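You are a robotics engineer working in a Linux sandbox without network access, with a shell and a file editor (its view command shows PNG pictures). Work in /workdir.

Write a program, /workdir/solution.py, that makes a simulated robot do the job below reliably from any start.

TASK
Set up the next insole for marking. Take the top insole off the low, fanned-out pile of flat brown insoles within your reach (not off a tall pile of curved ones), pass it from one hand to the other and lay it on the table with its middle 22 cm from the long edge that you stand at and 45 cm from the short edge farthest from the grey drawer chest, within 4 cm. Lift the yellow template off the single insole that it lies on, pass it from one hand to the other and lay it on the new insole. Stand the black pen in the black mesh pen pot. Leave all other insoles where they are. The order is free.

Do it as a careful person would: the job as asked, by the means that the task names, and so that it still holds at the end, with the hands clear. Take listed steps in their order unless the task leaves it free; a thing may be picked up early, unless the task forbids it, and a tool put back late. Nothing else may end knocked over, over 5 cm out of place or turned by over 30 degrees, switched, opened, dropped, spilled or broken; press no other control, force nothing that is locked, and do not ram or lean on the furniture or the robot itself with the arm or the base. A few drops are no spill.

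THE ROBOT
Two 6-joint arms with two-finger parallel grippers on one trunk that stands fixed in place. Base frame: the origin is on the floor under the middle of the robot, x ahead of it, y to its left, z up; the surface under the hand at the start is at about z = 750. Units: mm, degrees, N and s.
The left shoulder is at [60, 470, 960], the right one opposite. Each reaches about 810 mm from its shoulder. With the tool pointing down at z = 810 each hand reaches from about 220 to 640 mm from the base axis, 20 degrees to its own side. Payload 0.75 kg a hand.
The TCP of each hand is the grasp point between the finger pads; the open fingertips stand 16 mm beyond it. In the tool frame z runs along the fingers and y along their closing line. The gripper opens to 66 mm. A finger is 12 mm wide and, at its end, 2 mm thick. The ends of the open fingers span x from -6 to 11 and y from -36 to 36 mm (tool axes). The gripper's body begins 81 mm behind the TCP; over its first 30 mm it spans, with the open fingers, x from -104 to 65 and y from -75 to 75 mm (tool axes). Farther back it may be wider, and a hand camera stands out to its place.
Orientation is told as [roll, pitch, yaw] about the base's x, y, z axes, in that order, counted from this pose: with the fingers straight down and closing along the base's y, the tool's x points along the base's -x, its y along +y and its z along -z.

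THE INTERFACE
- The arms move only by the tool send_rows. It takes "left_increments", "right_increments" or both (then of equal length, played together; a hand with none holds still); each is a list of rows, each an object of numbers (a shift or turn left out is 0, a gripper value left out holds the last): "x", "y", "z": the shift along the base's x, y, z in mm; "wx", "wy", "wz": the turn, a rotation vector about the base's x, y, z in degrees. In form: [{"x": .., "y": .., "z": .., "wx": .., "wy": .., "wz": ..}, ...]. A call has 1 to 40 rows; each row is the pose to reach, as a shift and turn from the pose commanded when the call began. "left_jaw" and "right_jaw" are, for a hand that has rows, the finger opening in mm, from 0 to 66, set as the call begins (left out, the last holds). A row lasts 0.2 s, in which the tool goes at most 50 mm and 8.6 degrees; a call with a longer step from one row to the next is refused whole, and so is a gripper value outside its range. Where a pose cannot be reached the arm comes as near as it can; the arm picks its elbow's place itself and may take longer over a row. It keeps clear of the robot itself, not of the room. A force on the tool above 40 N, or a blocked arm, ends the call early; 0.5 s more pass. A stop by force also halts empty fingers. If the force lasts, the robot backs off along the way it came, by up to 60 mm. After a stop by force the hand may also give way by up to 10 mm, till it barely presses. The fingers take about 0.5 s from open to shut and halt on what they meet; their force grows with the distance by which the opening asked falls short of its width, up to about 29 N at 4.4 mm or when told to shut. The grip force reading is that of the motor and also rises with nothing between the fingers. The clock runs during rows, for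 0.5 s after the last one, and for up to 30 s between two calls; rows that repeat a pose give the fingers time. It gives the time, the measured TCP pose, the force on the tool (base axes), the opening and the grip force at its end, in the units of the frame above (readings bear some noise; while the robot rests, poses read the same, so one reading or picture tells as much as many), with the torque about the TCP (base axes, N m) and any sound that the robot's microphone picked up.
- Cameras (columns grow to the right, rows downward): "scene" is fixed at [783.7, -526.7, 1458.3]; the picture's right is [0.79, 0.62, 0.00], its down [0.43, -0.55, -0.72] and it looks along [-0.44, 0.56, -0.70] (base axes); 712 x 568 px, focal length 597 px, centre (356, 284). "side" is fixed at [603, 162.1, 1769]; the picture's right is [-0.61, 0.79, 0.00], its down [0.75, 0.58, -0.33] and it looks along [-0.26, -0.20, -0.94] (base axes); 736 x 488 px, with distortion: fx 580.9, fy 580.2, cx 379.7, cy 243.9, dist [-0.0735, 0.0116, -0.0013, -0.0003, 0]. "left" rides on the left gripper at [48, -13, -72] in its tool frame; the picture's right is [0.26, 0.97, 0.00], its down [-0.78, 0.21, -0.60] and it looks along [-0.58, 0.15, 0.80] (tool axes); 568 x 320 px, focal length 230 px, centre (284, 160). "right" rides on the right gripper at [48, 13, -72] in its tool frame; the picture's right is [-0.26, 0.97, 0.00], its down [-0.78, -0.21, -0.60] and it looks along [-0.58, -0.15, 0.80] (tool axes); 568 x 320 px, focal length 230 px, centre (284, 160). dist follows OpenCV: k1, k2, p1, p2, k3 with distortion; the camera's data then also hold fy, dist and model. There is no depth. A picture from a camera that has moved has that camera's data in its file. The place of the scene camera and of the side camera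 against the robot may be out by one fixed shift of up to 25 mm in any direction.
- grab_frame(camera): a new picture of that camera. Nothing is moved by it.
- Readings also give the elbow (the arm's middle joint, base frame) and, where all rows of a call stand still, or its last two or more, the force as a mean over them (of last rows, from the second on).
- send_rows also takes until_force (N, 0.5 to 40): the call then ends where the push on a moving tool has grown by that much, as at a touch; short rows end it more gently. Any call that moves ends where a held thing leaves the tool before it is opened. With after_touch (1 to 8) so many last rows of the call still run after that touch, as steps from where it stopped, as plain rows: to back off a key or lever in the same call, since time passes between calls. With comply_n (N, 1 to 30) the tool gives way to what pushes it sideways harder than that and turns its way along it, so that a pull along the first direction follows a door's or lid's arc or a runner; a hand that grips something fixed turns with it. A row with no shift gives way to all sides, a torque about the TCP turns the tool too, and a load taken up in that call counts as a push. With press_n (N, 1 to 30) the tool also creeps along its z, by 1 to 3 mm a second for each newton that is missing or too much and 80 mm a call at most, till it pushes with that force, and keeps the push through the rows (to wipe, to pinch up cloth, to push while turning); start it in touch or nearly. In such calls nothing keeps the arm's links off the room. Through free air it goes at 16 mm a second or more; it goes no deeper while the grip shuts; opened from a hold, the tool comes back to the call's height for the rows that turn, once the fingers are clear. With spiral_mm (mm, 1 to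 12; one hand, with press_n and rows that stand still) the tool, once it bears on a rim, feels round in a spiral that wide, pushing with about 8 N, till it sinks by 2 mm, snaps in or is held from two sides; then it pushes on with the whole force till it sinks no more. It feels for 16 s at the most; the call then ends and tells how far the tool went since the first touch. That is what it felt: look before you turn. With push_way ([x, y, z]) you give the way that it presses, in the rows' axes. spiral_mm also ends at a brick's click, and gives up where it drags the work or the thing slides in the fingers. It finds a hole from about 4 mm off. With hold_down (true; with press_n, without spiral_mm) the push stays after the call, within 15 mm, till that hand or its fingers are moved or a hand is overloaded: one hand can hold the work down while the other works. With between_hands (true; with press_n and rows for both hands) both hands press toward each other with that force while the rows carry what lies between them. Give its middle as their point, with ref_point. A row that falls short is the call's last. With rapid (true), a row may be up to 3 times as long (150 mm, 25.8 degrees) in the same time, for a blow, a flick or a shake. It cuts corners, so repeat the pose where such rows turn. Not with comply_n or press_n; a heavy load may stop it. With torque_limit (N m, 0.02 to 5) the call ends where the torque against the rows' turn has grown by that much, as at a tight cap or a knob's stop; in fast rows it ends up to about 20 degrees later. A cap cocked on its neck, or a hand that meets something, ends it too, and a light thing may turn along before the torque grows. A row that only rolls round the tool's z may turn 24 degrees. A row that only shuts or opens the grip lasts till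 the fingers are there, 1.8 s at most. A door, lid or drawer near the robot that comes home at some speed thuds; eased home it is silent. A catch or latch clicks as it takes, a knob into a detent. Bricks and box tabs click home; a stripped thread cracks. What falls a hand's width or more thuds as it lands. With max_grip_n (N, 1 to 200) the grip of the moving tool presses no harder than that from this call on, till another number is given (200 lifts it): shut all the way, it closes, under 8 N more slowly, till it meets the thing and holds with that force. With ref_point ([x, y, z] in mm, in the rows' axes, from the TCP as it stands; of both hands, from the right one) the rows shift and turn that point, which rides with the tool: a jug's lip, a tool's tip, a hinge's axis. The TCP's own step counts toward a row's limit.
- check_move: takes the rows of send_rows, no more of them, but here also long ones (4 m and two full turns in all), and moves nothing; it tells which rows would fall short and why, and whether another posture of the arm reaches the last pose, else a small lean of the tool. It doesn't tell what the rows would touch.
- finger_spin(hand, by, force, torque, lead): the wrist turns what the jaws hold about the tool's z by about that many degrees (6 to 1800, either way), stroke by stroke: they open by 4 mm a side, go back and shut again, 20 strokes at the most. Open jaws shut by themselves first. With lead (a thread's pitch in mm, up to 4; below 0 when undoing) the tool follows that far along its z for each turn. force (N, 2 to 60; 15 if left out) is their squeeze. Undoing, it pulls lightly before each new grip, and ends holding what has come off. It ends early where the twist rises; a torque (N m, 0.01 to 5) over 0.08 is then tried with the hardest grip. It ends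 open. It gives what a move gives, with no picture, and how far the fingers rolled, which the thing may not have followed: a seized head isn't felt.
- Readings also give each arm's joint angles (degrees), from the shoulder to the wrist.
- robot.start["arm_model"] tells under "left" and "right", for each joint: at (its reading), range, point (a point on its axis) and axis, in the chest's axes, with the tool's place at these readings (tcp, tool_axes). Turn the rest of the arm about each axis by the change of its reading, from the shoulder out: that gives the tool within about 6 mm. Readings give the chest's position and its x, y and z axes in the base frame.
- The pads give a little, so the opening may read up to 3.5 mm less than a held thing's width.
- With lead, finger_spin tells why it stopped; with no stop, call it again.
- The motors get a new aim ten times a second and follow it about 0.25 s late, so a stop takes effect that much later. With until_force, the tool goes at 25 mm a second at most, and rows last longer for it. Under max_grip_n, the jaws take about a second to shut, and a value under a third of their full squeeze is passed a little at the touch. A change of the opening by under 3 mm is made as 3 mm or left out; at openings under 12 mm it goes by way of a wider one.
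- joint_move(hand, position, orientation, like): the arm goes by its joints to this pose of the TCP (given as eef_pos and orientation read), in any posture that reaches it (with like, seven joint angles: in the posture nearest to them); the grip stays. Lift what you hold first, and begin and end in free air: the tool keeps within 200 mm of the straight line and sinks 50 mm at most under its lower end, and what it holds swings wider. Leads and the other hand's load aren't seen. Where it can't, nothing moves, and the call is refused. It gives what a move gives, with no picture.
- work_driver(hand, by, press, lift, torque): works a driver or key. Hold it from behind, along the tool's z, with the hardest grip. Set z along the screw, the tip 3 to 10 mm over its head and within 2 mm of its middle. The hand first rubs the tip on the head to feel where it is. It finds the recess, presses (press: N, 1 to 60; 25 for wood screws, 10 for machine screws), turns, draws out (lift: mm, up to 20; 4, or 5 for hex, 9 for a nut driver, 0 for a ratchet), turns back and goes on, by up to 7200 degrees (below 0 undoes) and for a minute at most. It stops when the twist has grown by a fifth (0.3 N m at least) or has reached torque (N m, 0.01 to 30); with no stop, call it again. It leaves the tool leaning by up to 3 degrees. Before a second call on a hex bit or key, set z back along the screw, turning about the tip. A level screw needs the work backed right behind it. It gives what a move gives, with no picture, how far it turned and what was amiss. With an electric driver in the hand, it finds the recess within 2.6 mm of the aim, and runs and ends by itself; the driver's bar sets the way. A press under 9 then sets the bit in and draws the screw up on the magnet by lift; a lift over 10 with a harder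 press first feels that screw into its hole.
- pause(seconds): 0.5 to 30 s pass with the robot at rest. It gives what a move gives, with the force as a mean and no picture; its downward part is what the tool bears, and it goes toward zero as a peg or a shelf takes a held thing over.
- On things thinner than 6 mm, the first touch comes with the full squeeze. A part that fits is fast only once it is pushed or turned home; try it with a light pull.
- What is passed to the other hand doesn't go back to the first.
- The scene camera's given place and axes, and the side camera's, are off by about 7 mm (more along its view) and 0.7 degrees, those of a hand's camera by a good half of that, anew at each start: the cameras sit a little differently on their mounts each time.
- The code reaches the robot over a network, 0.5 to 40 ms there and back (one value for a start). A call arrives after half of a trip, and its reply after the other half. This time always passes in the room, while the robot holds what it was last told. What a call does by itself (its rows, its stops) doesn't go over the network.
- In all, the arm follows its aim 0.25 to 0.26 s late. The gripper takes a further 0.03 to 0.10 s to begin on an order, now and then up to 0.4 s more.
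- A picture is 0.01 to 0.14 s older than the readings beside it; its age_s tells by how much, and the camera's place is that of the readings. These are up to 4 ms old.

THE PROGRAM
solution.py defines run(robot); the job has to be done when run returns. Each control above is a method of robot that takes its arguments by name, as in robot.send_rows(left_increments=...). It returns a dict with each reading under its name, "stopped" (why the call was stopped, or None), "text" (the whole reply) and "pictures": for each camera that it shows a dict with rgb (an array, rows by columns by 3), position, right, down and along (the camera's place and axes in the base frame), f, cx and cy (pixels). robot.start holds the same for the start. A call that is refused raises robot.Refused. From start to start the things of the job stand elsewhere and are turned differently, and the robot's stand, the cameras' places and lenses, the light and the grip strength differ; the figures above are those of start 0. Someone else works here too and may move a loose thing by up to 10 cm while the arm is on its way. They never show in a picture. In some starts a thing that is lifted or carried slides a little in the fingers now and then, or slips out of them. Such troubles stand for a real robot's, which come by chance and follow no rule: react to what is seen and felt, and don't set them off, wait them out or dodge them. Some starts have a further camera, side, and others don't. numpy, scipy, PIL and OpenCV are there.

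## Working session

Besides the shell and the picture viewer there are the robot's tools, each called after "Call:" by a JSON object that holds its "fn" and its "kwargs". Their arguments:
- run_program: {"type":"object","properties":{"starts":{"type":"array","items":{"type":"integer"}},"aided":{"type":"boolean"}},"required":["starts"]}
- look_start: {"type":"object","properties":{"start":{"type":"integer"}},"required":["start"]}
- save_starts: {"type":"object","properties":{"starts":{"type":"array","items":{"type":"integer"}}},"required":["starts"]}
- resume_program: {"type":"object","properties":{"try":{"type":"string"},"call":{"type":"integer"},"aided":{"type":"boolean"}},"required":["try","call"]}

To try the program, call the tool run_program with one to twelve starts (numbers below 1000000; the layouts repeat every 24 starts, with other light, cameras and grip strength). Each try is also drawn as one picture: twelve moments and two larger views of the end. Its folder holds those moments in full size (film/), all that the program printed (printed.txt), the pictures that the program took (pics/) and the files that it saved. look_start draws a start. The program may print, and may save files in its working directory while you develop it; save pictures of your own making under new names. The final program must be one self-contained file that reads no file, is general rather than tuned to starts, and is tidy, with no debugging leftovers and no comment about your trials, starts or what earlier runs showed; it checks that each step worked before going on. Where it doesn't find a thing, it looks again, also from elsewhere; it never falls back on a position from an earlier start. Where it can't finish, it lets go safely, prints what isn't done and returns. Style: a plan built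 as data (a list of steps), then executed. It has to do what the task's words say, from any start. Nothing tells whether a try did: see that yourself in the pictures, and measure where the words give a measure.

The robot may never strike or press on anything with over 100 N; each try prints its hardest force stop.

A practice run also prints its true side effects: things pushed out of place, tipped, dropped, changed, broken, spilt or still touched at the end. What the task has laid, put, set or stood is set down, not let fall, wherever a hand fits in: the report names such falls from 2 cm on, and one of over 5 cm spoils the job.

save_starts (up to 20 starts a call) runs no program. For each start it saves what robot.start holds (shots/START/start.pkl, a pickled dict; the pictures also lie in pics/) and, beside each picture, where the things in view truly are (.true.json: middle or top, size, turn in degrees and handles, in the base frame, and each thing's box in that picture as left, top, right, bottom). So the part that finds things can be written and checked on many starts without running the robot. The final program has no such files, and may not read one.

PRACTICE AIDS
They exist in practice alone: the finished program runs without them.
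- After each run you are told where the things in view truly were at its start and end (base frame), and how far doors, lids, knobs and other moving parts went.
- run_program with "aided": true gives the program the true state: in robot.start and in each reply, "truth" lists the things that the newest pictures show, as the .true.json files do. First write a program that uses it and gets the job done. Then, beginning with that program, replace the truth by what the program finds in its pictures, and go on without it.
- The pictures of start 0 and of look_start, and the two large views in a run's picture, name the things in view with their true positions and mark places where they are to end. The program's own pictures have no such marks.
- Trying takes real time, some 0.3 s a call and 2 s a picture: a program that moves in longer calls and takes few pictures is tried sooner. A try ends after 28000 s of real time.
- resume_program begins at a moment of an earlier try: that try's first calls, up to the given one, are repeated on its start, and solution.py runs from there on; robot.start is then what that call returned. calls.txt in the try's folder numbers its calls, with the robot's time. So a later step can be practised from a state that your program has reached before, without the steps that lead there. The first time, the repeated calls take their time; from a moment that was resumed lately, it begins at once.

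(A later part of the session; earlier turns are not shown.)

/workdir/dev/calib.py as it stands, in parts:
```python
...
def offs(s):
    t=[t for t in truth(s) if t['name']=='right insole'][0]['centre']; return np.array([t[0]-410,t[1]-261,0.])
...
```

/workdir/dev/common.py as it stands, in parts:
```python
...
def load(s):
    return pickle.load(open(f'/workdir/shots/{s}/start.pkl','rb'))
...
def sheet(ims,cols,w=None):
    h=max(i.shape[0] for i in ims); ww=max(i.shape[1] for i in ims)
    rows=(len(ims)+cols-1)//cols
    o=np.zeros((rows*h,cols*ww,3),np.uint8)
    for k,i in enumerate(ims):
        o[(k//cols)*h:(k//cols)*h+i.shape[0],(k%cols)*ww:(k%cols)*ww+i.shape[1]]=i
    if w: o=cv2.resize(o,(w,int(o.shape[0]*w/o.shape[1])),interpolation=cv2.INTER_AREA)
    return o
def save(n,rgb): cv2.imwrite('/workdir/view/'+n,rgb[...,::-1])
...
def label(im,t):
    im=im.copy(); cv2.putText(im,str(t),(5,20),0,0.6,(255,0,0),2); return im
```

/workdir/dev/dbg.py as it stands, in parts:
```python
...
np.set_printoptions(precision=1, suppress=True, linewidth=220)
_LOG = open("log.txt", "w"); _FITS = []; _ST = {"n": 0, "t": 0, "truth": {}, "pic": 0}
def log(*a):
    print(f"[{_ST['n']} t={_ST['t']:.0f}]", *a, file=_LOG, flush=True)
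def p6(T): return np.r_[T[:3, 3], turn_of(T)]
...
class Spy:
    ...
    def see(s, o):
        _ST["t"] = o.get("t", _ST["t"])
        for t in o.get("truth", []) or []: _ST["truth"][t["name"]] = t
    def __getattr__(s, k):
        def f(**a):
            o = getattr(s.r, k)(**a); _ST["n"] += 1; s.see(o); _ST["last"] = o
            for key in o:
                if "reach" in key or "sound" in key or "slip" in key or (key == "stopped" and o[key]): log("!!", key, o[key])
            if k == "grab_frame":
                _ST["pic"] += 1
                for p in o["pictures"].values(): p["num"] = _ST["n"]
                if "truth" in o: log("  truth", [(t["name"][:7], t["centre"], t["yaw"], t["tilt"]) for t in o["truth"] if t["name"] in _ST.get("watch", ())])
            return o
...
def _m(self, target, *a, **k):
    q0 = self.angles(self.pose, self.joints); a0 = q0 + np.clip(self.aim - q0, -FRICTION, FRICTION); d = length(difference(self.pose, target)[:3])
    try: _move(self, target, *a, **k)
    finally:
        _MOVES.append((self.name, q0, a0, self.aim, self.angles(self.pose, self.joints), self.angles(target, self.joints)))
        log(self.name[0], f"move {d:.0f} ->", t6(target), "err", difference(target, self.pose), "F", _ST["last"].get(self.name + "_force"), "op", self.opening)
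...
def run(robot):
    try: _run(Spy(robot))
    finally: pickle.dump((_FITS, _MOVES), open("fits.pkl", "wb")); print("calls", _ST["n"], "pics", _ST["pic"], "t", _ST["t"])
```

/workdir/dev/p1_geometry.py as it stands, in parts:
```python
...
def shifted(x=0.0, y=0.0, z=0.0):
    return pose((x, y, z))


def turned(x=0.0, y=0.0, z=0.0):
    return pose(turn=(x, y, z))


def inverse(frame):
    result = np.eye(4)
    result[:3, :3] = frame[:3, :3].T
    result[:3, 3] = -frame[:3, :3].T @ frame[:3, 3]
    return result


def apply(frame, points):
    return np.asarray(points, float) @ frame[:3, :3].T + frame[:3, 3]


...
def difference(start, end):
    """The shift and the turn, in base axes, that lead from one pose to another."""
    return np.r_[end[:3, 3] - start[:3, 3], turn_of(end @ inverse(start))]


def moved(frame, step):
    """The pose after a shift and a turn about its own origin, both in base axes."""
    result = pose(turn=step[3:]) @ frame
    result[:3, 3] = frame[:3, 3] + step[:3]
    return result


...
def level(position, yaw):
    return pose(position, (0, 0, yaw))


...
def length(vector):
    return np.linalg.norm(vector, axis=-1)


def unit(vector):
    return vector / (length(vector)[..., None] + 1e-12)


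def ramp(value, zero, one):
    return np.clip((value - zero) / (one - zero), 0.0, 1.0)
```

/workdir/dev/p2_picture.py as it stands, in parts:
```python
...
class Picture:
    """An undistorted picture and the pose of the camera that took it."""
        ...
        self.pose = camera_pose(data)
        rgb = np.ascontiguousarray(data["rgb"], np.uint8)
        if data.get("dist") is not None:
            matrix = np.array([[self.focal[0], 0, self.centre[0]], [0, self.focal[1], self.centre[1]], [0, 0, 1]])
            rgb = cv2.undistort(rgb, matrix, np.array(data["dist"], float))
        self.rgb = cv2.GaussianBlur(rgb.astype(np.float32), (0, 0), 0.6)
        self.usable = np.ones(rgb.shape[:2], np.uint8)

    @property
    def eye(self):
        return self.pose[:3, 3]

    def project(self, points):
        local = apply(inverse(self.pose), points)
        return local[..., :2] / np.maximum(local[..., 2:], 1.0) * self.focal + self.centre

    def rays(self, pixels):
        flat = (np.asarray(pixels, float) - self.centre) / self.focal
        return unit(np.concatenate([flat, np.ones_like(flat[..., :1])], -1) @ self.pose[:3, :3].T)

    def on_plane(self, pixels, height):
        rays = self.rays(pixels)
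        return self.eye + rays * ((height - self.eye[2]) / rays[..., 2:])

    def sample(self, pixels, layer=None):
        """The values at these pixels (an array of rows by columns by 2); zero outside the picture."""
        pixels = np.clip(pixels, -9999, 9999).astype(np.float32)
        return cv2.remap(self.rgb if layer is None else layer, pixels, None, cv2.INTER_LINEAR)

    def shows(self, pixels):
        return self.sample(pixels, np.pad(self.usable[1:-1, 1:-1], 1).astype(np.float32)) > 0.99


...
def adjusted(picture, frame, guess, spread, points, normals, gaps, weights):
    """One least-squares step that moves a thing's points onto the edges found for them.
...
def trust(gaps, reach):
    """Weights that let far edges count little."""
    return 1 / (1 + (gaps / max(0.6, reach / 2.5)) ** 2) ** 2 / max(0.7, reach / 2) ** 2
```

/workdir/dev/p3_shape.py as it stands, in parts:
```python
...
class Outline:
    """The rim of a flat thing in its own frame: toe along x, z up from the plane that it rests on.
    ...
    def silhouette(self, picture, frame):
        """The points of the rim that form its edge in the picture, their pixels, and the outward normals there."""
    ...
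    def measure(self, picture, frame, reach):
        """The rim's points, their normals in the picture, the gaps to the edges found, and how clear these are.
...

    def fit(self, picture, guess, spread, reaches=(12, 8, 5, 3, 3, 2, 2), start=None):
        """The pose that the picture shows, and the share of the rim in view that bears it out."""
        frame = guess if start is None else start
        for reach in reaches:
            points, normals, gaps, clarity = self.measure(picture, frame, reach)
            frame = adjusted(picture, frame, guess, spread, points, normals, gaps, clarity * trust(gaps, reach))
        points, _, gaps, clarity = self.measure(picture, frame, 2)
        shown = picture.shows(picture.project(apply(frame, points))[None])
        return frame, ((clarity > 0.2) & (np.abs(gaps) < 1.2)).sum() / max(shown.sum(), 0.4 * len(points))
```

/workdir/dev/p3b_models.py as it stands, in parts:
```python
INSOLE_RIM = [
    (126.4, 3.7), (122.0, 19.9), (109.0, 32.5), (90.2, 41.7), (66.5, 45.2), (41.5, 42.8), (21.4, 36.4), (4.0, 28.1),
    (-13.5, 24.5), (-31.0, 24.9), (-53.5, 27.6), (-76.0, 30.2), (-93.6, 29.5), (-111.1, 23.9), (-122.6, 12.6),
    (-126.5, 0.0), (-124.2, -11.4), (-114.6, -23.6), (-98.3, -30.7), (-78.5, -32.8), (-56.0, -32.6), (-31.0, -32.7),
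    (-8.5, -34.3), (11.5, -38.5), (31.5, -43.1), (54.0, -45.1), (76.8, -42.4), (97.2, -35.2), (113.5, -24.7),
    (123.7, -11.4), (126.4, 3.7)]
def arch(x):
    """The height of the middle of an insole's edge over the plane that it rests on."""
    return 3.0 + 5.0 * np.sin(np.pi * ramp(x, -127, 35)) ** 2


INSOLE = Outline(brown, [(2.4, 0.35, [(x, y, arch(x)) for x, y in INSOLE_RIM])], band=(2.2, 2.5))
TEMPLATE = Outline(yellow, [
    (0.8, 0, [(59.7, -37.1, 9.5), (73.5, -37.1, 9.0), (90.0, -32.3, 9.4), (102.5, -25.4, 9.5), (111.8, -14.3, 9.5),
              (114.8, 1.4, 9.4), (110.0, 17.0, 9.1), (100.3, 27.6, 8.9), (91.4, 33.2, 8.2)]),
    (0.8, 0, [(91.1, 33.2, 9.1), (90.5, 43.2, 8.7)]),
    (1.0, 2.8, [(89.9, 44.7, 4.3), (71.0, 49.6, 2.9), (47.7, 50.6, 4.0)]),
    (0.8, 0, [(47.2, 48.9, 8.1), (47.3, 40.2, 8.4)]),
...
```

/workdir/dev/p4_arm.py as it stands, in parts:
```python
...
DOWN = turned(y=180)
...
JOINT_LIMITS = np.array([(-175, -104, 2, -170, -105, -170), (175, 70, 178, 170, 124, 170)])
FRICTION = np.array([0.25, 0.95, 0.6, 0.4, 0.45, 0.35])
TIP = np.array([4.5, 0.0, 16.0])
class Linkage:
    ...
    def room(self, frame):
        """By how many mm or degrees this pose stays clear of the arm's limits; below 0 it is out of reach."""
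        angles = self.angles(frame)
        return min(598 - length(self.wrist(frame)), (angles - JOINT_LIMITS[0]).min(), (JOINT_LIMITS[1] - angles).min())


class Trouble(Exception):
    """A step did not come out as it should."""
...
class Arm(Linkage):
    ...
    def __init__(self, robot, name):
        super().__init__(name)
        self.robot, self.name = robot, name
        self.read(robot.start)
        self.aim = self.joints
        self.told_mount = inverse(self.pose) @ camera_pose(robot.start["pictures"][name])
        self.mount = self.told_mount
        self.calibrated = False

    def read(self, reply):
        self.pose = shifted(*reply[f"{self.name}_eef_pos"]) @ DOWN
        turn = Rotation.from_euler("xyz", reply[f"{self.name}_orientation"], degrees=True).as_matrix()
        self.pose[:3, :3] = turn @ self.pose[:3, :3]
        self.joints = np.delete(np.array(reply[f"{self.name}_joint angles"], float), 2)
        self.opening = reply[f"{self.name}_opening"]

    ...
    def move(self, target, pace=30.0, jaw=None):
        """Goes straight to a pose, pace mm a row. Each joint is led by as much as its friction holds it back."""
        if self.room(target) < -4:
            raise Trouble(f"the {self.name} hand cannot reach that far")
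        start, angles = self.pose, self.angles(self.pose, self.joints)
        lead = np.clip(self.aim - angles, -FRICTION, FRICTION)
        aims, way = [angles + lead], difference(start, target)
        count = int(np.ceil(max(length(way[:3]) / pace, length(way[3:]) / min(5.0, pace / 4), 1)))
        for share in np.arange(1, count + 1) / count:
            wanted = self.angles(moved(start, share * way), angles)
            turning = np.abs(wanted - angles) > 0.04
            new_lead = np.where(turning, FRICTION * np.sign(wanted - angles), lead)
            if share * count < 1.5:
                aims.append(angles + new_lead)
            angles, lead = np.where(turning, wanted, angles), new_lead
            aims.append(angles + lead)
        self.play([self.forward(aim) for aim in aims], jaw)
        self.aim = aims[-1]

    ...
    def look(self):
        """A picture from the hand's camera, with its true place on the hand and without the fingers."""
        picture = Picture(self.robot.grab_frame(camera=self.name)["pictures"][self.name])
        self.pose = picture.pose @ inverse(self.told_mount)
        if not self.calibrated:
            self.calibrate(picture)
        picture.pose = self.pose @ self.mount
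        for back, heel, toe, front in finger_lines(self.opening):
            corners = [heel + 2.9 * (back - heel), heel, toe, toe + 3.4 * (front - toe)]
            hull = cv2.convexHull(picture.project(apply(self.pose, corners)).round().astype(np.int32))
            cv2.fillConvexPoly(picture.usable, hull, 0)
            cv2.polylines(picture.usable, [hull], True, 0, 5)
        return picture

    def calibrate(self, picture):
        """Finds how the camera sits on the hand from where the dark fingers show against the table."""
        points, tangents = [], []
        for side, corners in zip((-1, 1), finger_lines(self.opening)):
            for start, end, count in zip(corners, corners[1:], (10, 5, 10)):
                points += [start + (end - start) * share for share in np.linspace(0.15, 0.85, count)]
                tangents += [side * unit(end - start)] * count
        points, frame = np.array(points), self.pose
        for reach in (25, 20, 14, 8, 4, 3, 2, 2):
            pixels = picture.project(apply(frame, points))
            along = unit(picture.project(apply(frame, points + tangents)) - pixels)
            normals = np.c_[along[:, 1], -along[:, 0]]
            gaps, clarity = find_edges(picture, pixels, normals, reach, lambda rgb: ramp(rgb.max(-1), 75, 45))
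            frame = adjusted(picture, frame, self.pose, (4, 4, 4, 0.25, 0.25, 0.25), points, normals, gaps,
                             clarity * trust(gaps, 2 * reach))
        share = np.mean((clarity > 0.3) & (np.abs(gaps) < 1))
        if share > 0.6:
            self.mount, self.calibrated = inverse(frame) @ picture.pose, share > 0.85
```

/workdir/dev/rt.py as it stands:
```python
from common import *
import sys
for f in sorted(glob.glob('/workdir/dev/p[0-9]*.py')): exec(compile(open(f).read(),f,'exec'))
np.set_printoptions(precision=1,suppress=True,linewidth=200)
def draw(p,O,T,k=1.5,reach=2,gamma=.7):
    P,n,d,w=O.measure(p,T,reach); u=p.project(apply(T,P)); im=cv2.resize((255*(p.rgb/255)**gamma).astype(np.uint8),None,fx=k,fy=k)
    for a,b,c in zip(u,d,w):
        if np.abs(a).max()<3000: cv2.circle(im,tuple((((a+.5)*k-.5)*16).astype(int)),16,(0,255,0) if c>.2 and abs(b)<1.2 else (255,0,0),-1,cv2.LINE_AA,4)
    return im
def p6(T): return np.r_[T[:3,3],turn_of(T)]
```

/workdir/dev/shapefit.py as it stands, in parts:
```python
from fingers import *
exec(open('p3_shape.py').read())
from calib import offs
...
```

```bash
cd /workdir; cat runs/006_start2/log.txt; cat > dev/show.py <<'E'
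from rt import *
run=sorted(glob.glob(f'/workdir/runs/{sys.argv[1]}*'))[-1]; F,M=pickle.load(open(run+'/fits.pkl','rb'))
want=[int(a) for a in sys.argv[2:]]; ims=[]; last={f[1]:f for f in F}
for n in (want or last):
    if n in last:
        name,num,raw,P,us,g,T,q=last[n]; p=Picture(raw); p.pose=P; p.usable=us
        O={'ins':INSOLE,'tpl':TEMPLATE}.get(name) or globals()[name.upper()]
        im=draw(p,O,T,1.15 if p.rgb.shape[0]==320 else .8)
        e=cv2.resize(us,im.shape[1::-1]); im[cv2.Canny(e*255,50,100)>0]=(0,0,255)
        if p.rgb.shape[0]==320: im=im[::-1,::-1]
    else:
        im=cv2.imread(glob.glob(f'{run}/pics/{n:03d}_*.png')[0])[...,::-1]
        im=cv2.resize(im[::-1,::-1],None,fx=1.15,fy=1.15) if im.shape[0]==320 else cv2.resize(im,None,fx=653/im.shape[1],fy=653/im.shape[1],interpolation=cv2.INTER_AREA)
    ims.append(label(np.ascontiguousarray(im),n))
save('z.png',sheet(ims,3))
E
ls runs/006_start2/pics | head -30 | tr '\n' ' '; cd dev; python3 show.py 006
```

```text
[1 t=3] r move 195 -> [ 304.5 -330.   966.     0.    -0.     0. ] err [-2.2 -1.6  1.3 -0.2 -0.   0.3] F [12.4, 8.2, 3.2] op 66.0
[2 t=5] l move 183 -> [364.5 201.  976.    0.   -0.    0. ] err [-2.3  2.2 -7.4  0.   0.6  0. ] F [5.2, -4.6, 5.9] op 66.0
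[3 t=5]   truth [('right i', [410.0, 261.0, 796.0], 0.0, 0)]
[3 t=5] cal True [ 0.3 -1.7  4.6 -0.  -0.   0. ]
[4 t=7] l move 70 -> [324.5 261.  956.    0.   -0.    0. ] err [-0.1  2.8  2.  -0.4 -0.   0.1] F [12.0, -9.7, 0.5] op 66.0
[5 t=7]   truth [('right i', [410.0, 261.0, 796.0], 0.0, 0)]
[5 t=7]   fit ins pic 5 [390.3 255.9 787.4  -2.5   5.2   4.9] d [-19.7  -5.1  -2.6  -2.5   5.2   4.9] q=0.96
[6 t=9] l move 128 -> [389.5 253.2 848.3  -1.   15.4   6.7] err [-1.5  3.   0.8 -0.3  0.3  0.2] F [-14.6, 7.4, 0.6] op 66.0
[7 t=9]   truth [('right i', [410.0, 261.0, 796.0], 0.0, 0)]
[7 t=9]   fit ins pic 7 [395.5 256.4 789.5  -2.5   5.3   6.6] d [5.2 0.6 2.2 0.  0.1 1.7] q=0.21
[8 t=10] l move 27 -> [392.3 252.4 822.7  -1.2  15.5   8.4] err [ 1.2 -1.1  0.2 -0.4 -0.3  0.6] F [-9.5, 5.4, 3.4] op 66.0
[9 t=12] l move 2 -> [392.3 252.4 822.7  -1.2  15.5   8.4] err [ 0.4  1.1  0.2  0.2 -0.2 -0.5] F [-9.2, 5.6, 1.7] op 66.0
[10 t=13] l move 1 -> [392.3 252.4 822.7  -1.2  15.5   8.4] err [-1.3 -0.5 -0.3  0.1  0.4  0.1] F [-5.4, 3.7, 2.9] op 66.0
[11 t=14] l move 1 -> [392.3 252.4 822.7  -1.2  15.5   8.4] err [ 0.4  2.6 -1.8  0.1  0.  -0.4] F [11.7, -7.4, -3.4] op 66.0
[12 t=14]   truth [('right i', [410.0, 261.0, 796.0], 0.0, 0)]
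[12 t=14]   fit ins pic 12 [402.  259.8 792.9  -2.8   5.4   6.6] d [ 6.5  3.3  3.4 -0.3  0.1  0. ] q=0.44
[13 t=16] l move 8 -> [398.8 255.8 826.1  -1.5  15.6   8.4] err [-1.3  0.9  0.2 -0.2  0.3  0. ] F [-10.9, 4.6, 0.2] op 66.0
[14 t=17] l move 2 -> [398.8 255.8 826.1  -1.5  15.6   8.4] err [ 3.1 -0.  -0.4 -0.2 -0.9  0.1] F [-4.8, 3.4, 1.6] op 66.0
[15 t=18] l move 3 -> [398.8 255.8 826.1  -1.5  15.6   8.4] err [ 0.6 -2.   0.4 -0.3  0.2  0.4] F [-12.3, 6.8, 1.4] op 66.0
[16 t=20] l move 2 -> [398.8 255.8 826.1  -1.5  15.6   8.4] err [-0.3 -0.2 -2.  -0.2 -0.1 -0.5] F [14.8, -7.3, -5.1] op 66.0
[17 t=20]   truth [('right i', [410.0, 261.0, 796.0], 0.0, 0)]
[17 t=20]   fit ins pic 17 [406.3 259.7 797.1  -2.3   5.1   5.7] d [ 4.3 -0.1  4.2  0.5 -0.3 -0.9] q=0.73
[18 t=21] l move 7 -> [402.9 255.5 830.2  -0.8  15.3   7.6] err [ 0.6  0.  -0.2 -0.1 -0.2 -0.3] F [-1.7, 2.1, -8.4] op 66.0
[19 t=21]   truth [('right i', [410.0, 261.0, 796.0], 0.0, 0)]
[19 t=21]   fit ins pic 19 [406.6 258.3 796.8  -1.7   5.1   5.5] d [ 0.3 -1.3 -0.3  0.6  0.  -0.3] q=0.82
[20 t=23] l move 20 -> [401.6 253.2 811.   -0.2  15.3   7.4] err [ 0.5 -0.   3.9 -0.4 -0.7 -0. ] F [4.4, -2.9, 10.8] op 66.0
[21 t=23]   truth [('right i', [409.0, 259.0, 794.0], 0.0, 4)]
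[21 t=23]   fit ins pic 21 [403.3 258.2 797.8  -1.3   5.6   6. ] d [-3.3 -0.2  0.9  0.3  0.5  0.5] q=0.67
[21 t=23] rel [-10.1  -5.4   2.    1.    8.9   1.4]
[22 t=25] l jaw 0 -> 0.0 23.3 moved [-1.5  1.  -2.   0.5  0.1  0.1]
[23 t=27] l move 25 -> [400.9 253.8 838.2  -0.2  14.6   7.5] err [-1.1  1.8 -5.3  0.5  0.6 -0.2] F [-2.5, 1.5, -8.4] op 0.0
[24 t=27]   truth [('right i', [409.0, 255.0, 796.0], -3.0, 0)]
[24 t=27]   fit ins pic 24 [404.8 256.6 817.   -1.2   5.    3.4] d [-0.8 -3.6  0.5 -0.1 -0.7 -1.9] q=0.19
[24 t=27] rel [-13.5  -1.    0.4   1.7  10.1   4.1]
[25 t=27]   truth [('right i', [409.0, 255.0, 796.0], -3.0, 0)]
[25 t=27] l move 260 -> [414.8  -3.6 845.4  -0.5  10.3  29. ] err [-14.8 259.2 -12.5  -2.3   4.6 -21.6] F None op 0.0
000_left.json 000_left.png 000_right.json 000_right.png 000_scene.json 000_scene.png 000_side.json 000_side.png 004_left.json 004_left.png 006_left.json 006_left.png 008_left.json 008_left.png 014_left.json 014_left.png 020_left.json 020_left.png 023_left.json 023_left.png 025_left.json 025_left.png 029_left.json 029_left.png 030_scene.json 030_scene.png 
```

View /workdir/view/z.png

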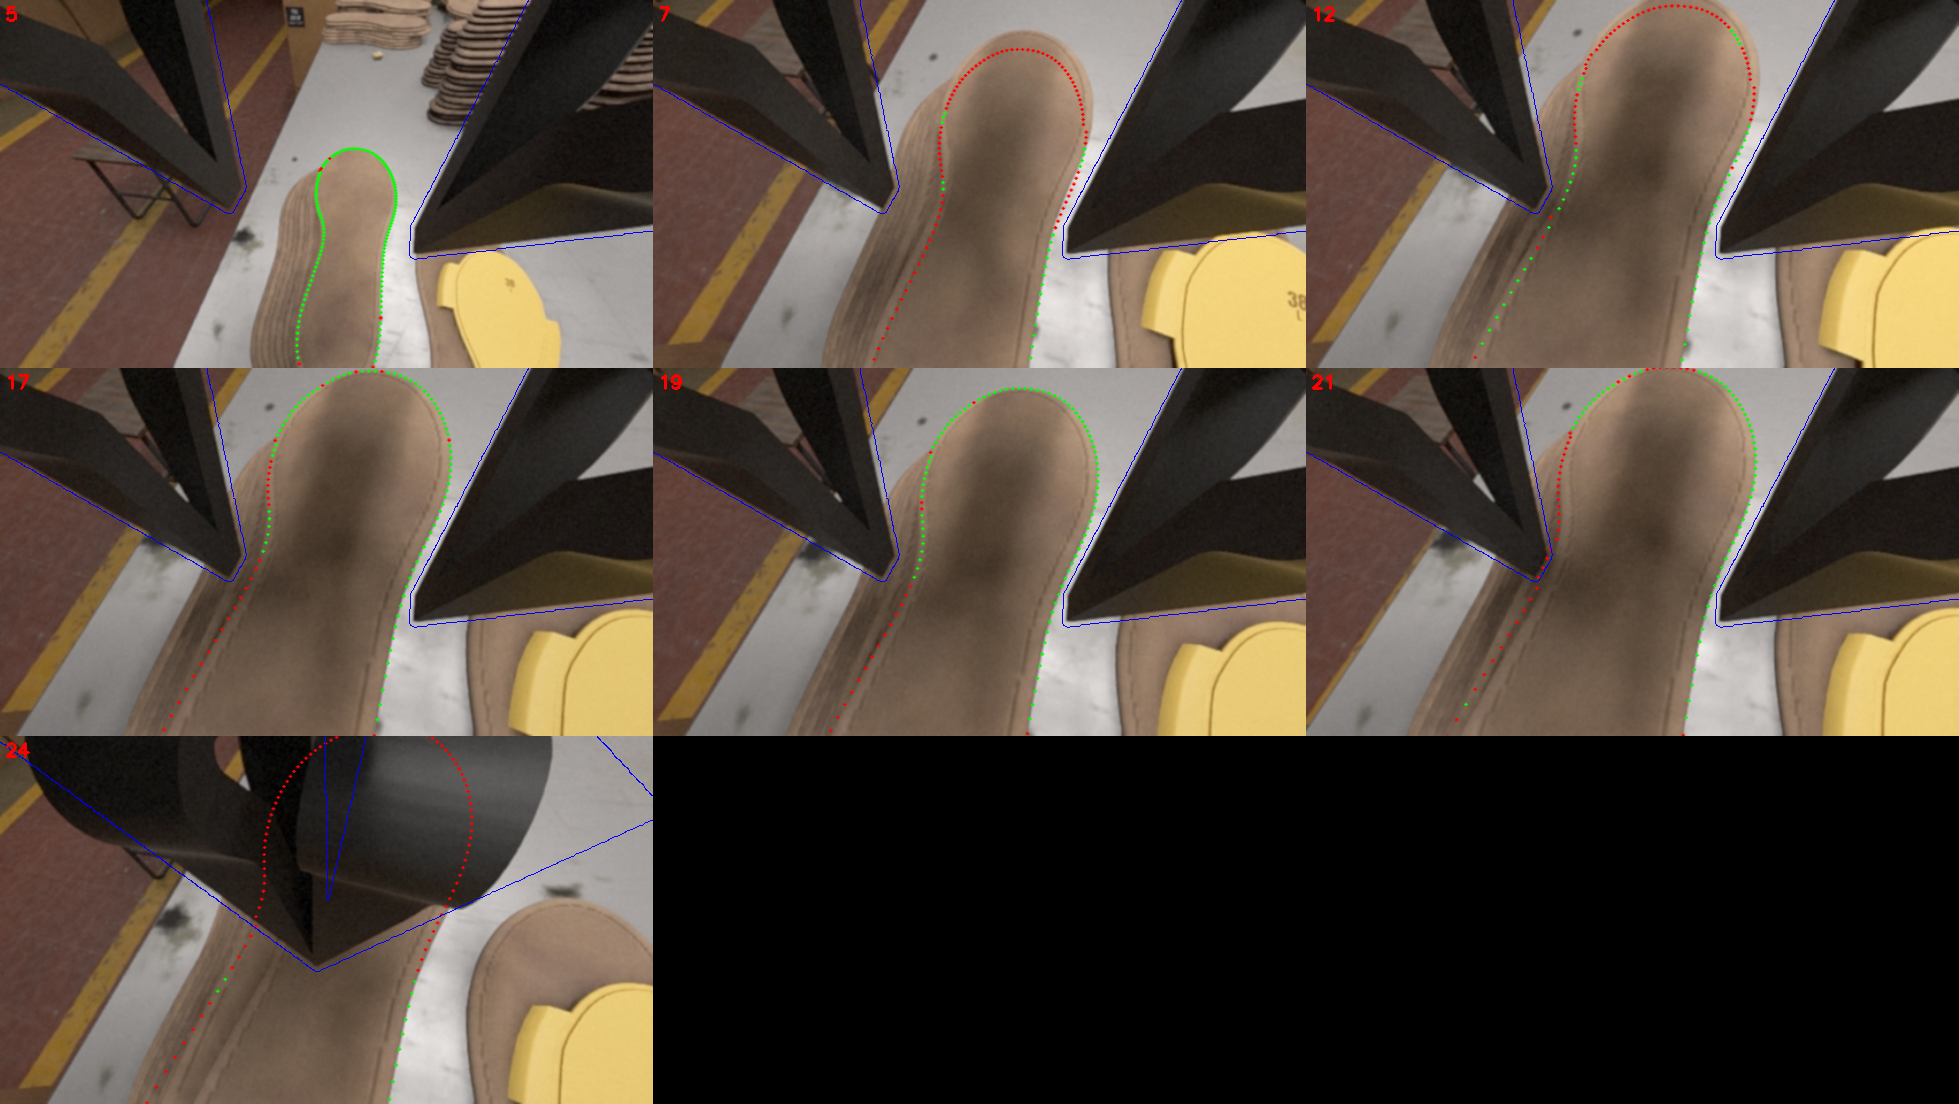

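```bash
cd /workdir/dev; cat > t3.py <<'E'
from rt import *
np.set_printoptions(precision=2)
run=sorted(glob.glob(f'/workdir/runs/{sys.argv[1]}*'))[-1]; F,M=pickle.load(open(run+'/fits.pkl','rb'))
c=None
for h,q0,a0,aim,q1,t in M[:-1]:
    if h!='left': continue
    c=(a0 if c is None else c)+aim-a0
    print('want',t-q0,'dc',aim-a0,'dq',q1-q0,'c-q',c-q1)
E
python3 t3.py 006
```

```text
want [-19.17  -8.39  33.16  -0.   -25.57 -19.07] dc [-19.39  -7.39  33.76   0.3  -26.07 -19.39] dq [-19.39  -8.35  34.56   0.4  -26.56 -19.39] c-q [-0.04  0.91 -0.8  -0.01  0.54 -0.04]
want [ -2.96 -11.4   17.32  -0.43  -6.36  -2.8 ] dc [ -3.14 -13.24  18.52  -0.8   -7.26  -3.14] dq [ -3.51 -12.    17.64  -0.09  -6.32  -3.37] c-q [ 0.3  -0.34  0.09 -0.74 -0.39  0.22]
want [ -8.98  27.18 -14.38   9.22   0.39  -6.44] dc [ -9.48  28.42 -15.27  10.02   1.29  -7.01] dq [ -9.41  26.73 -13.73   9.54   0.34  -6.86] c-q [ 0.19  1.4  -1.45 -0.23  0.59  0.07]
want [ 0.14  3.53 -0.14  0.32 -3.6   1.02] dc [ 0.24  3.53 -0.14  0.63 -4.5   1.28] dq [ 0.03  3.45 -0.09  0.7  -4.05  1.19] c-q [ 0.37  1.46 -1.46 -0.3   0.12  0.18]
want [ 0.11  0.08 -0.05 -0.38  0.44 -0.17] dc [ 0.11  0.08 -0.05 -0.8   0.9  -0.7 ] dq [ 0.1   0.   -0.   -0.75  0.43 -0.46] c-q [ 0.37  1.55 -1.5  -0.34  0.59 -0.05]
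want [ 0.01  0.08 -0.05  0.37  0.01  0.3 ] dc [ 0.    0.08 -0.05  0.8   0.    0.7 ] dq [ 0.07  0.2  -0.11  0.52  0.33  0.43] c-q [ 0.3   1.43 -1.43 -0.06  0.26  0.22]
want [-0.07 -0.12  0.07 -0.15 -0.32 -0.13] dc [-0.49 -1.9   1.2  -0.8  -0.89 -0.7 ] dq [-0.31  0.01  0.25 -0.41 -0.48 -0.65] c-q [ 0.11 -0.48 -0.49 -0.45 -0.15  0.18]
want [-0.66  0.09 -1.32  0.26  1.26 -0.2 ] dc [-0.93  1.99 -2.39  0.81  1.94 -0.78] dq [-0.84 -0.03 -1.05  0.6   1.37 -0.54] c-q [ 0.05  1.54 -1.77 -0.25  0.47 -0.01]
want [ 0.18  0.13 -0.27 -0.33 -0.11  0.34] dc [ 0.5   0.13 -0.27 -0.8  -0.9   0.7 ] dq [ 0.07  0.04 -0.2  -0.48 -0.99  0.27] c-q [ 0.48  1.63 -1.84 -0.57  0.56  0.42]
want [ 0.11  0.09 -0.07  0.14  0.88  0.07] dc [ 0.11  0.09 -0.07  0.8   0.9   0.07] dq [ 0.11  0.29 -0.47  0.61  1.12  0.2 ] c-q [ 0.48  1.43 -1.44 -0.38  0.35  0.3 ]
want [ 0.   -0.2   0.4  -0.47 -0.24 -0.12] dc [ 0.  -1.9  1.2 -0.8 -0.9 -0.7] dq [ 0.04 -0.04  0.57 -0.41 -0.61 -0.67] c-q [ 0.44 -0.43 -0.81 -0.77  0.06  0.27]
want [ 0.12 -0.02 -1.45 -0.93  1.6   0.55] dc [ 0.14  0.   -2.55 -0.93  2.11  0.63] dq [ 0.12 -0.02 -1.45 -1.02  1.42  0.32] c-q [ 0.48 -0.45 -1.84 -0.67  0.77  0.66]
want [ 0.57  2.25  0.45 -0.24 -2.19  0.43] dc [ 0.58  4.15  1.54 -0.29 -3.09  0.43] dq [ 0.54  1.4   0.94 -0.22 -2.63  0.29] c-q [ 0.51  2.27 -1.13 -0.78  0.3   0.82]
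want [ 0.   -2.71 -0.92 -0.22  3.59  0.58] dc [ 0.   -4.61 -1.47 -0.56  3.98  0.91] dq [-0.05 -1.98 -0.89 -0.45  3.59  0.51] c-q [ 0.39 -0.49 -1.88 -0.53  0.77  0.75]
```

```bash
cd /workdir/dev; python3 - <<'E'
s=open('p3_shape.py').read()
i=s.index('    def fit(')
s=s[:i]+'''    def refined(self, picture, frame, guess, spread, reaches):
        """The pose that the edges lead to from a first one, and the share of the rim in view that bears it out."""
        for reach in reaches:
            points, normals, gaps, clarity = self.measure(picture, frame, reach)
            frame = adjusted(picture, frame, guess, spread, points, normals, gaps, clarity * trust(gaps, reach))
        points, _, gaps, clarity = self.measure(picture, frame, 2)
        shown = picture.shows(picture.project(apply(frame, points))[None])
        return frame, (ramp(clarity, 0.05, 0.25) * ramp(np.abs(gaps), 1.8, 0.8)).sum() / max(shown.sum(), 0.4 * len(points))

    def fit(self, picture, guess, shift=6.0, turn=1.5):
        """The best pose near a guess that may be out by about this shift and turn, and how well it fits."""
        spread = [shift] * 3 + [turn] * 3
        fine = (4, 3, 3, 2, 2)
        rough, _ = self.refined(picture, guess, guess, spread, (30, 24, 18, 12, 8, 6))
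        ray = unit(rough[:3, 3] - picture.eye)
        starts = [guess] + [shifted(*ray * k) @ rough for k in (0, -4, 4, -8, 8, -14, 14)]
        return max((self.refined(picture, start, guess, spread, fine) for start in starts), key=lambda found: found[1])
'''
open('p3_shape.py','w').write(s)
s=open('p4_arm.py').read()
s=s.replace("FRICTION = np.array([0.25, 0.95, 0.6, 0.4, 0.45, 0.35])","FRICTION = np.array([0.2, 0.92, 0.55, 0.2, 0.25, 0.12])")
s=s.replace('''        self.robot, self.name = robot, name
        self.read(robot.start)''','''        self.robot, self.name = robot, name
        self.skew = np.eye(4)
        self.read(robot.start)''')
s=s.replace('''        self.told_mount = inverse(self.pose) @''','''        self.told_mount = inverse(self.told) @''')
s=s.replace('''    def read(self, reply):
        self.pose = shifted(*reply[f"{self.name}_eef_pos"]) @ DOWN
        turn = Rotation.from_euler("xyz", reply[f"{self.name}_orientation"], degrees=True).as_matrix()
        self.pose[:3, :3] = turn @ self.pose[:3, :3]
''','''    @property
    def pose(self):
        """Where the tool is: as the motors tell it, turned by the error that has been seen."""
        return self.told @ self.skew

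    def trim(self, seen, true):
        """Corrects the tool's orientation by a thing seen whose true orientation is known; gives the thing's pose."""
        relative = inverse(self.pose) @ seen
        self.skew = inverse(self.told) @ moved(self.pose, difference(seen, true) * (0, 0, 0, 1, 1, 1))
        return self.pose @ relative

    def read(self, reply):
        roll, pitch, yaw = reply[f"{self.name}_orientation"]
        self.told = level(reply[f"{self.name}_eef_pos"], yaw) @ turned(y=pitch) @ turned(x=roll) @ DOWN
''')
s=s.replace('''        if self.room(target) < -4:
            raise Trouble(f"the {self.name} hand cannot reach that far")
        start, angles = self.pose, self.angles(self.pose, self.joints)
''','''        start, target = self.told, target @ inverse(self.skew)
        if self.room(target) < -4:
            raise Trouble(f"the {self.name} hand cannot reach that far")
        angles = self.angles(start, self.joints)
''')
s=s.replace("self.pose = picture.pose @ inverse(self.told_mount)","self.told = picture.pose @ inverse(self.told_mount)")
s=s.replace("points, frame = np.array(points), self.pose","points, frame = np.array(points), self.told").replace("adjusted(picture, frame, self.pose, (4","adjusted(picture, frame, self.told, (4")
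open('p4_arm.py','w').write(s)
s=open('dbg.py').read()
s=s.replace("q0 = self.angles(self.pose, self.joints)","q0 = self.angles(self.told, self.joints)").replace("self.angles(self.pose, self.joints), self.angles(target, self.joints)","self.angles(self.told, self.joints), self.angles(target @ inverse(self.skew), self.joints)")
s=s.replace("_ST[\"n\"] += 1; s.see(o)","_ST[\"n\"] += 1 + (k in ('send_rows',) and len(a.get('left_increments', a.get('right_increments'))) > 0 and 0); s.see(o)").replace(" + (k in ('send_rows',) and len(a.get('left_increments', a.get('right_increments'))) > 0 and 0)","")
s=s.replace('''for p in o["pictures"].values(): p["num"] = _ST["n"]''','''for p in o["pictures"].values(): p["num"] = _ST["n"]; _PICS[_ST["n"]] = p''').replace("_FITS = [];","_FITS = []; _PICS = {};").replace("pickle.dump((_FITS, _MOVES)","pickle.dump((_FITS, _MOVES, _PICS)")
open('dbg.py','w').write(s)
s=open('show.py').read()
s=s.replace("F,M=pickle","F,M,PICS=pickle").replace("cv2.imread(glob.glob(f'{run}/pics/{n:03d}_*.png')[0])[...,::-1]","PICS[n]['rgb']")
open('show.py','w').write(s)
E
cat > t4.py <<'E'
from rt import *
import time
F,M=pickle.load(open('/workdir/runs/006_start2/fits.pkl','rb')); T=None; ims=[]
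for name,num,raw,P,us,g,T0,q in F[:-1]:
    p=Picture(raw); p.pose=P; p.usable=us; t=time.time()
    T,q=INSOLE.fit(p,g,10,4) if T is None else INSOLE.fit(p,T)
    print(num,p6(T),round(q,2),round(time.time()-t,2)); ims.append(draw(p,INSOLE,T,1.15)[::-1,::-1])
save('z.png',sheet(ims,3))
E
python3 t4.py
```

```text
5 [390.5 255.8 787.3  -3.    5.3   4.9] 0.97 0.19
7 [403.7 257.5 795.2  -2.5   4.1   5.9] 0.92 0.19
12 [406.1 260.  795.3  -2.4   4.    6.1] 0.79 0.19
17 [406.3 259.4 795.3  -2.5   4.3   5.9] 0.79 0.17
19 [405.8 258.1 795.7  -2.1   4.3   5.7] 0.87 0.18
21 [402.8 258.2 798.   -1.5   5.3   6.1] 0.69 0.17
```

View /workdir/view/z.png

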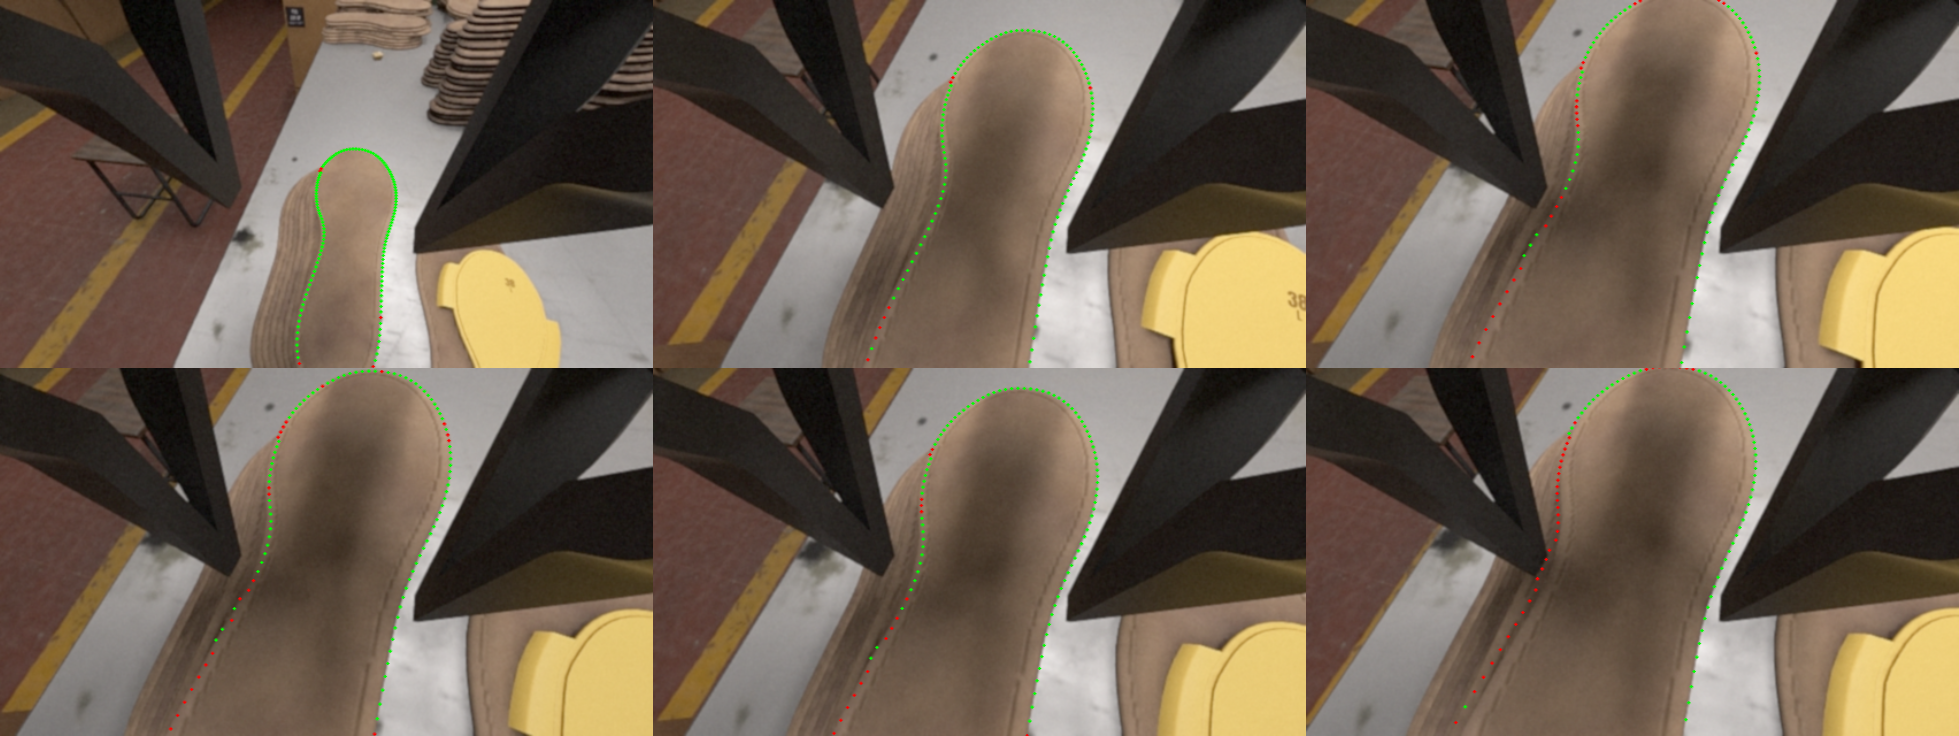

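```bash
cd /workdir/dev; cat > ba.py <<'E'
from rt import *
from calib import offs
def bundle(colour,st,band,views,closed,rounds,pxy=1.5,pz=2.,smooth=0):
    """views: [picture, frame, sigma6, weight]"""
    base=[np.array(c,float) for _,_,c in st]
    nrm=[unit(np.cross((np.roll(b,-1,0)-np.roll(b,1,0)) if closed else np.gradient(b,axis=0),(0,0,1))) for b in base]
    n=sum(map(len,base)); m=len(st)
    def stretches(x):
        o=[];k=0
        for j,b in enumerate(base):
            c=b+nrm[j]*x[k:k+len(b),None]; c[:,2]+=x[n+k:n+k+len(b)]; k+=len(b)
            o.append((st[j][0]+x[2*n+j],st[j][1]+x[2*n+m+j],np.vstack([c,c[:1]]) if closed else c))
        return o
    x=np.zeros(2*n+2*m+2); counts=Outline(colour,stretches(x)).counts
    mk=lambda x: Outline(colour,stretches(x),None if band is None else np.array(band)+x[-2:],counts)
    G=[v[1].copy() for v in views]
    def pts(O,p,T,use):
        P=O.silhouette(p,T)[0]
        if O.band is not None: P[use]=(O.points-O.normals*O.band[0]+(0,0,O.band[1]))[use]
        return p.project(apply(T,P))
    for reach in rounds:
        O=mk(x); Os=[mk(x+.05*e) for e in np.eye(len(x))]; H=np.zeros((len(x),)*2); gs=np.zeros(len(x)); errs=[]
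        for v,g in zip(views,G):
            p,T,sig,wt=v; sig=np.array(sig,float)
            T,_=O.refined(p,T,g,sig,(3,2)); v[1]=T
            P,nn,d,c=O.measure(p,T,reach); use=length(P-O.silhouette(p,T)[0])>1e-6
            w=np.sqrt(wt*c/(1+(d/(reach/2))**2))/.5; u=pts(O,p,T,use)
            Jp=np.array([((p.project(apply(moved(T,.05*e),P))-u)*nn).sum(1)/.05 for e in np.eye(6)]).T*w[:,None]
            Js=np.array([((pts(o,p,T,use)-u)*nn).sum(1)/.05 for o in Os]).T*w[:,None]
            A=Jp.T@Jp+np.diag(sig**-2); dv=np.linalg.solve(A,Jp.T@(d*w)+difference(T,g)/sig**2)
            H+=Js.T@Js-Js.T@Jp@np.linalg.solve(A,Jp.T@Js); gs+=Js.T@(d*w-Jp@dv); errs.append(np.abs(d[c>.3]).mean())
        pr=np.diag(np.r_[np.full(n,pxy),np.full(n,pz),np.full(m,.4),np.full(m,.5),.7,.7]**-2.*10)
        if smooth:
            D=np.eye(n); D=2*D-np.roll(D,1,0)-np.roll(D,-1,0); pr[n:2*n,n:2*n]+=smooth*D.T@D
        x+=np.linalg.solve(H+pr,gs-pr@x); e=np.array(errs); fx=np.array([v[2][0]<1 for v in views])
        print(reach,e[fx].mean().round(3) if fx.any() else '',e[~fx].mean().round(3),flush=True)
    return stretches(x),mk(x),x
def runviews(globs,name,qmin=.6,keep=lambda f:True):
    V=[]
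    for gl in globs:
        for r in sorted(glob.glob(f'/workdir/runs/{gl}*')):
            for f in {f[1]:f for f in pickle.load(open(r+'/fits.pkl','rb'))[0] if f[0]==name}.values():
                nm,num,raw,P,us,g,T,q=f
                if q>qmin and raw['rgb'].shape[0]==320 and keep(f):
                    p=Picture(raw); p.pose=P; p.usable=us; V.append([p,T,(10,10,10,3,3,3),1])
    return V
def oldviews(tag,O,T0):
    V=[]
    for r in ('005_start1','005_start7','005_start16','005_start19'):
        s=int(r.split('start')[1]); T=shifted(*offs(s))@T0
        for t,o,c in pickle.load(open(f'/workdir/runs/{r}/log.pkl','rb')):
            if t==tag and 'pictures' in o:
                p=Picture(list(o['pictures'].values())[0]); T,q=O.fit(p,T,10,3); V.append([p,T,(10,10,10,3,3,3),1])
    return V
def fixedviews(T0): return [[Picture(p),T0,(.3,.3,.3,.05,.05,.05),1] for p in pickle.load(open('cams2.pkl','rb')).values()]
if __name__=='__main__':
    V=oldviews('pile',INSOLE,shifted(410,261,790)); T=None
    for name,num,raw,P,us,g,T0,q in pickle.load(open('/workdir/runs/006_start2/fits.pkl','rb'))[0][:5]:
        p=Picture(raw); p.pose=P; p.usable=us; T,q=INSOLE.fit(p,g,10,4) if T is None else INSOLE.fit(p,T); V.append([p,T,(10,10,10,3,3,3),1])
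    st,O,x=bundle(brown,[(2.4,.35,[(a,b,arch(a)) for a,b in INSOLE_RIM[:-1]])],INSOLE.band,V+fixedviews(shifted(411,261.3,790)),True,(3,3,3,3,2,2,2),smooth=30)
    print(st[0][:2],O.band); print(np.c_[st[0][2][:-1],x[:30],x[30:60]].T)
    for v in V: print(p6(v[1]))
    save('z.png',sheet([draw(v[0],O,v[1],1.15)[::-1,::-1] for v in [V[3],V[7],V[11],V[-3],V[-2],V[-1]]],3))
E
time python3 ba.py
```

```text
3 0.47 0.446
3 0.374 0.291
3 0.357 0.302
3 0.357 0.312
2 0.296 0.274
2 0.291 0.264
2 0.287 0.262
(np.float64(2.5953037830603365), np.float64(0.6933001525196769)) [3.8 3. ]
[[ 127.   122.9  109.9   90.7   66.5   41.2   21.3    3.5  -13.7  -30.9  -53.3  -75.9  -93.8 -112.  -123.5 -126.1 -123.8 -114.4  -98.3  -78.5  -56.   -31.    -8.5   11.5   31.5   54.    76.9   97.6
   114.   124. ]
 [   3.7   20.4   33.8   43.5   46.9   44.2   36.7   29.6   26.3   26.4   29.2   31.5   30.7   25.4   13.2   -0.   -11.2  -23.3  -30.7  -33.   -32.8  -32.8  -34.5  -38.7  -43.2  -45.2  -42.8  -36.
   -25.3  -11.5]
 [   0.6    1.     1.4    1.8    2.5    3.     3.6    4.8    6.3    7.4    7.6    6.2    4.7    3.4    3.1    3.6    4.2    5.1    6.5    8.1    9.2    8.7    7.     5.4    4.2    2.9    1.1   -0.3
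    -0.8   -0.2]
 [   0.6    1.     1.5    1.8    1.7    1.4    0.3    1.6    1.8    1.5    1.6    1.3    1.3    1.7    1.    -0.4   -0.4   -0.3    0.     0.2    0.2    0.1    0.2    0.2    0.1    0.1    0.5    0.9
     0.8    0.3]
 [  -2.4   -2.    -1.6   -1.2   -0.5    0.     0.2    0.2    0.    -0.2   -0.3   -0.3   -0.1   -0.     0.1    0.5    1.2    1.8    2.1    1.8    1.4    1.1    1.2    1.4    1.2   -0.1   -1.9   -3.3
    -3.8   -3.2]]
[457.3 204.1 792.1  -1.9  -0.7   0.2]
[457.6 205.7 791.3  -1.9  -0.9   0.3]
[458.  206.7 790.7  -1.6  -1.    0.2]
[457.7 207.  790.1  -2.1  -1.2   0.3]
[510.9 266.3 788.3  -0.4   0.6  -0. ]
[510.9 265.7 788.2  -0.2   0.4  -0.2]
[511.4 265.2 788.1  -0.1   0.3  -0.2]
[511.8 265.1 787.8  -0.5   0.1  -0.2]
[460.7 267.8 788.3   1.9  -0.3  -2.6]
[459.4 266.9 788.1   0.9  -0.1  -2.7]
[460.8 266.1 786.5   2.8   0.   -3.3]
[459.7 265.4 786.    1.2  -0.8  -3. ]
[554.1 206.  789.1  -2.    0.6  -0.2]
[555.9 207.5 790.2  -3.2   0.3  -0. ]
[556.8 208.8 790.7  -3.4   0.1   0. ]
[557.4 209.6 790.5  -3.5   0.1   0.1]
[389.7 255.9 787.5  -5.1   4.4   5. ]
[403.9 257.6 794.7  -5.    3.2   6.1]
[406.  260.  794.6  -5.1   2.9   6.4]
[405.7 259.4 794.9  -5.4   2.9   6.3]
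[405.3 258.1 795.1  -5.3   2.9   6.2]
real	0m27.570s
user	0m26.632s
sys	0m0.785s
```

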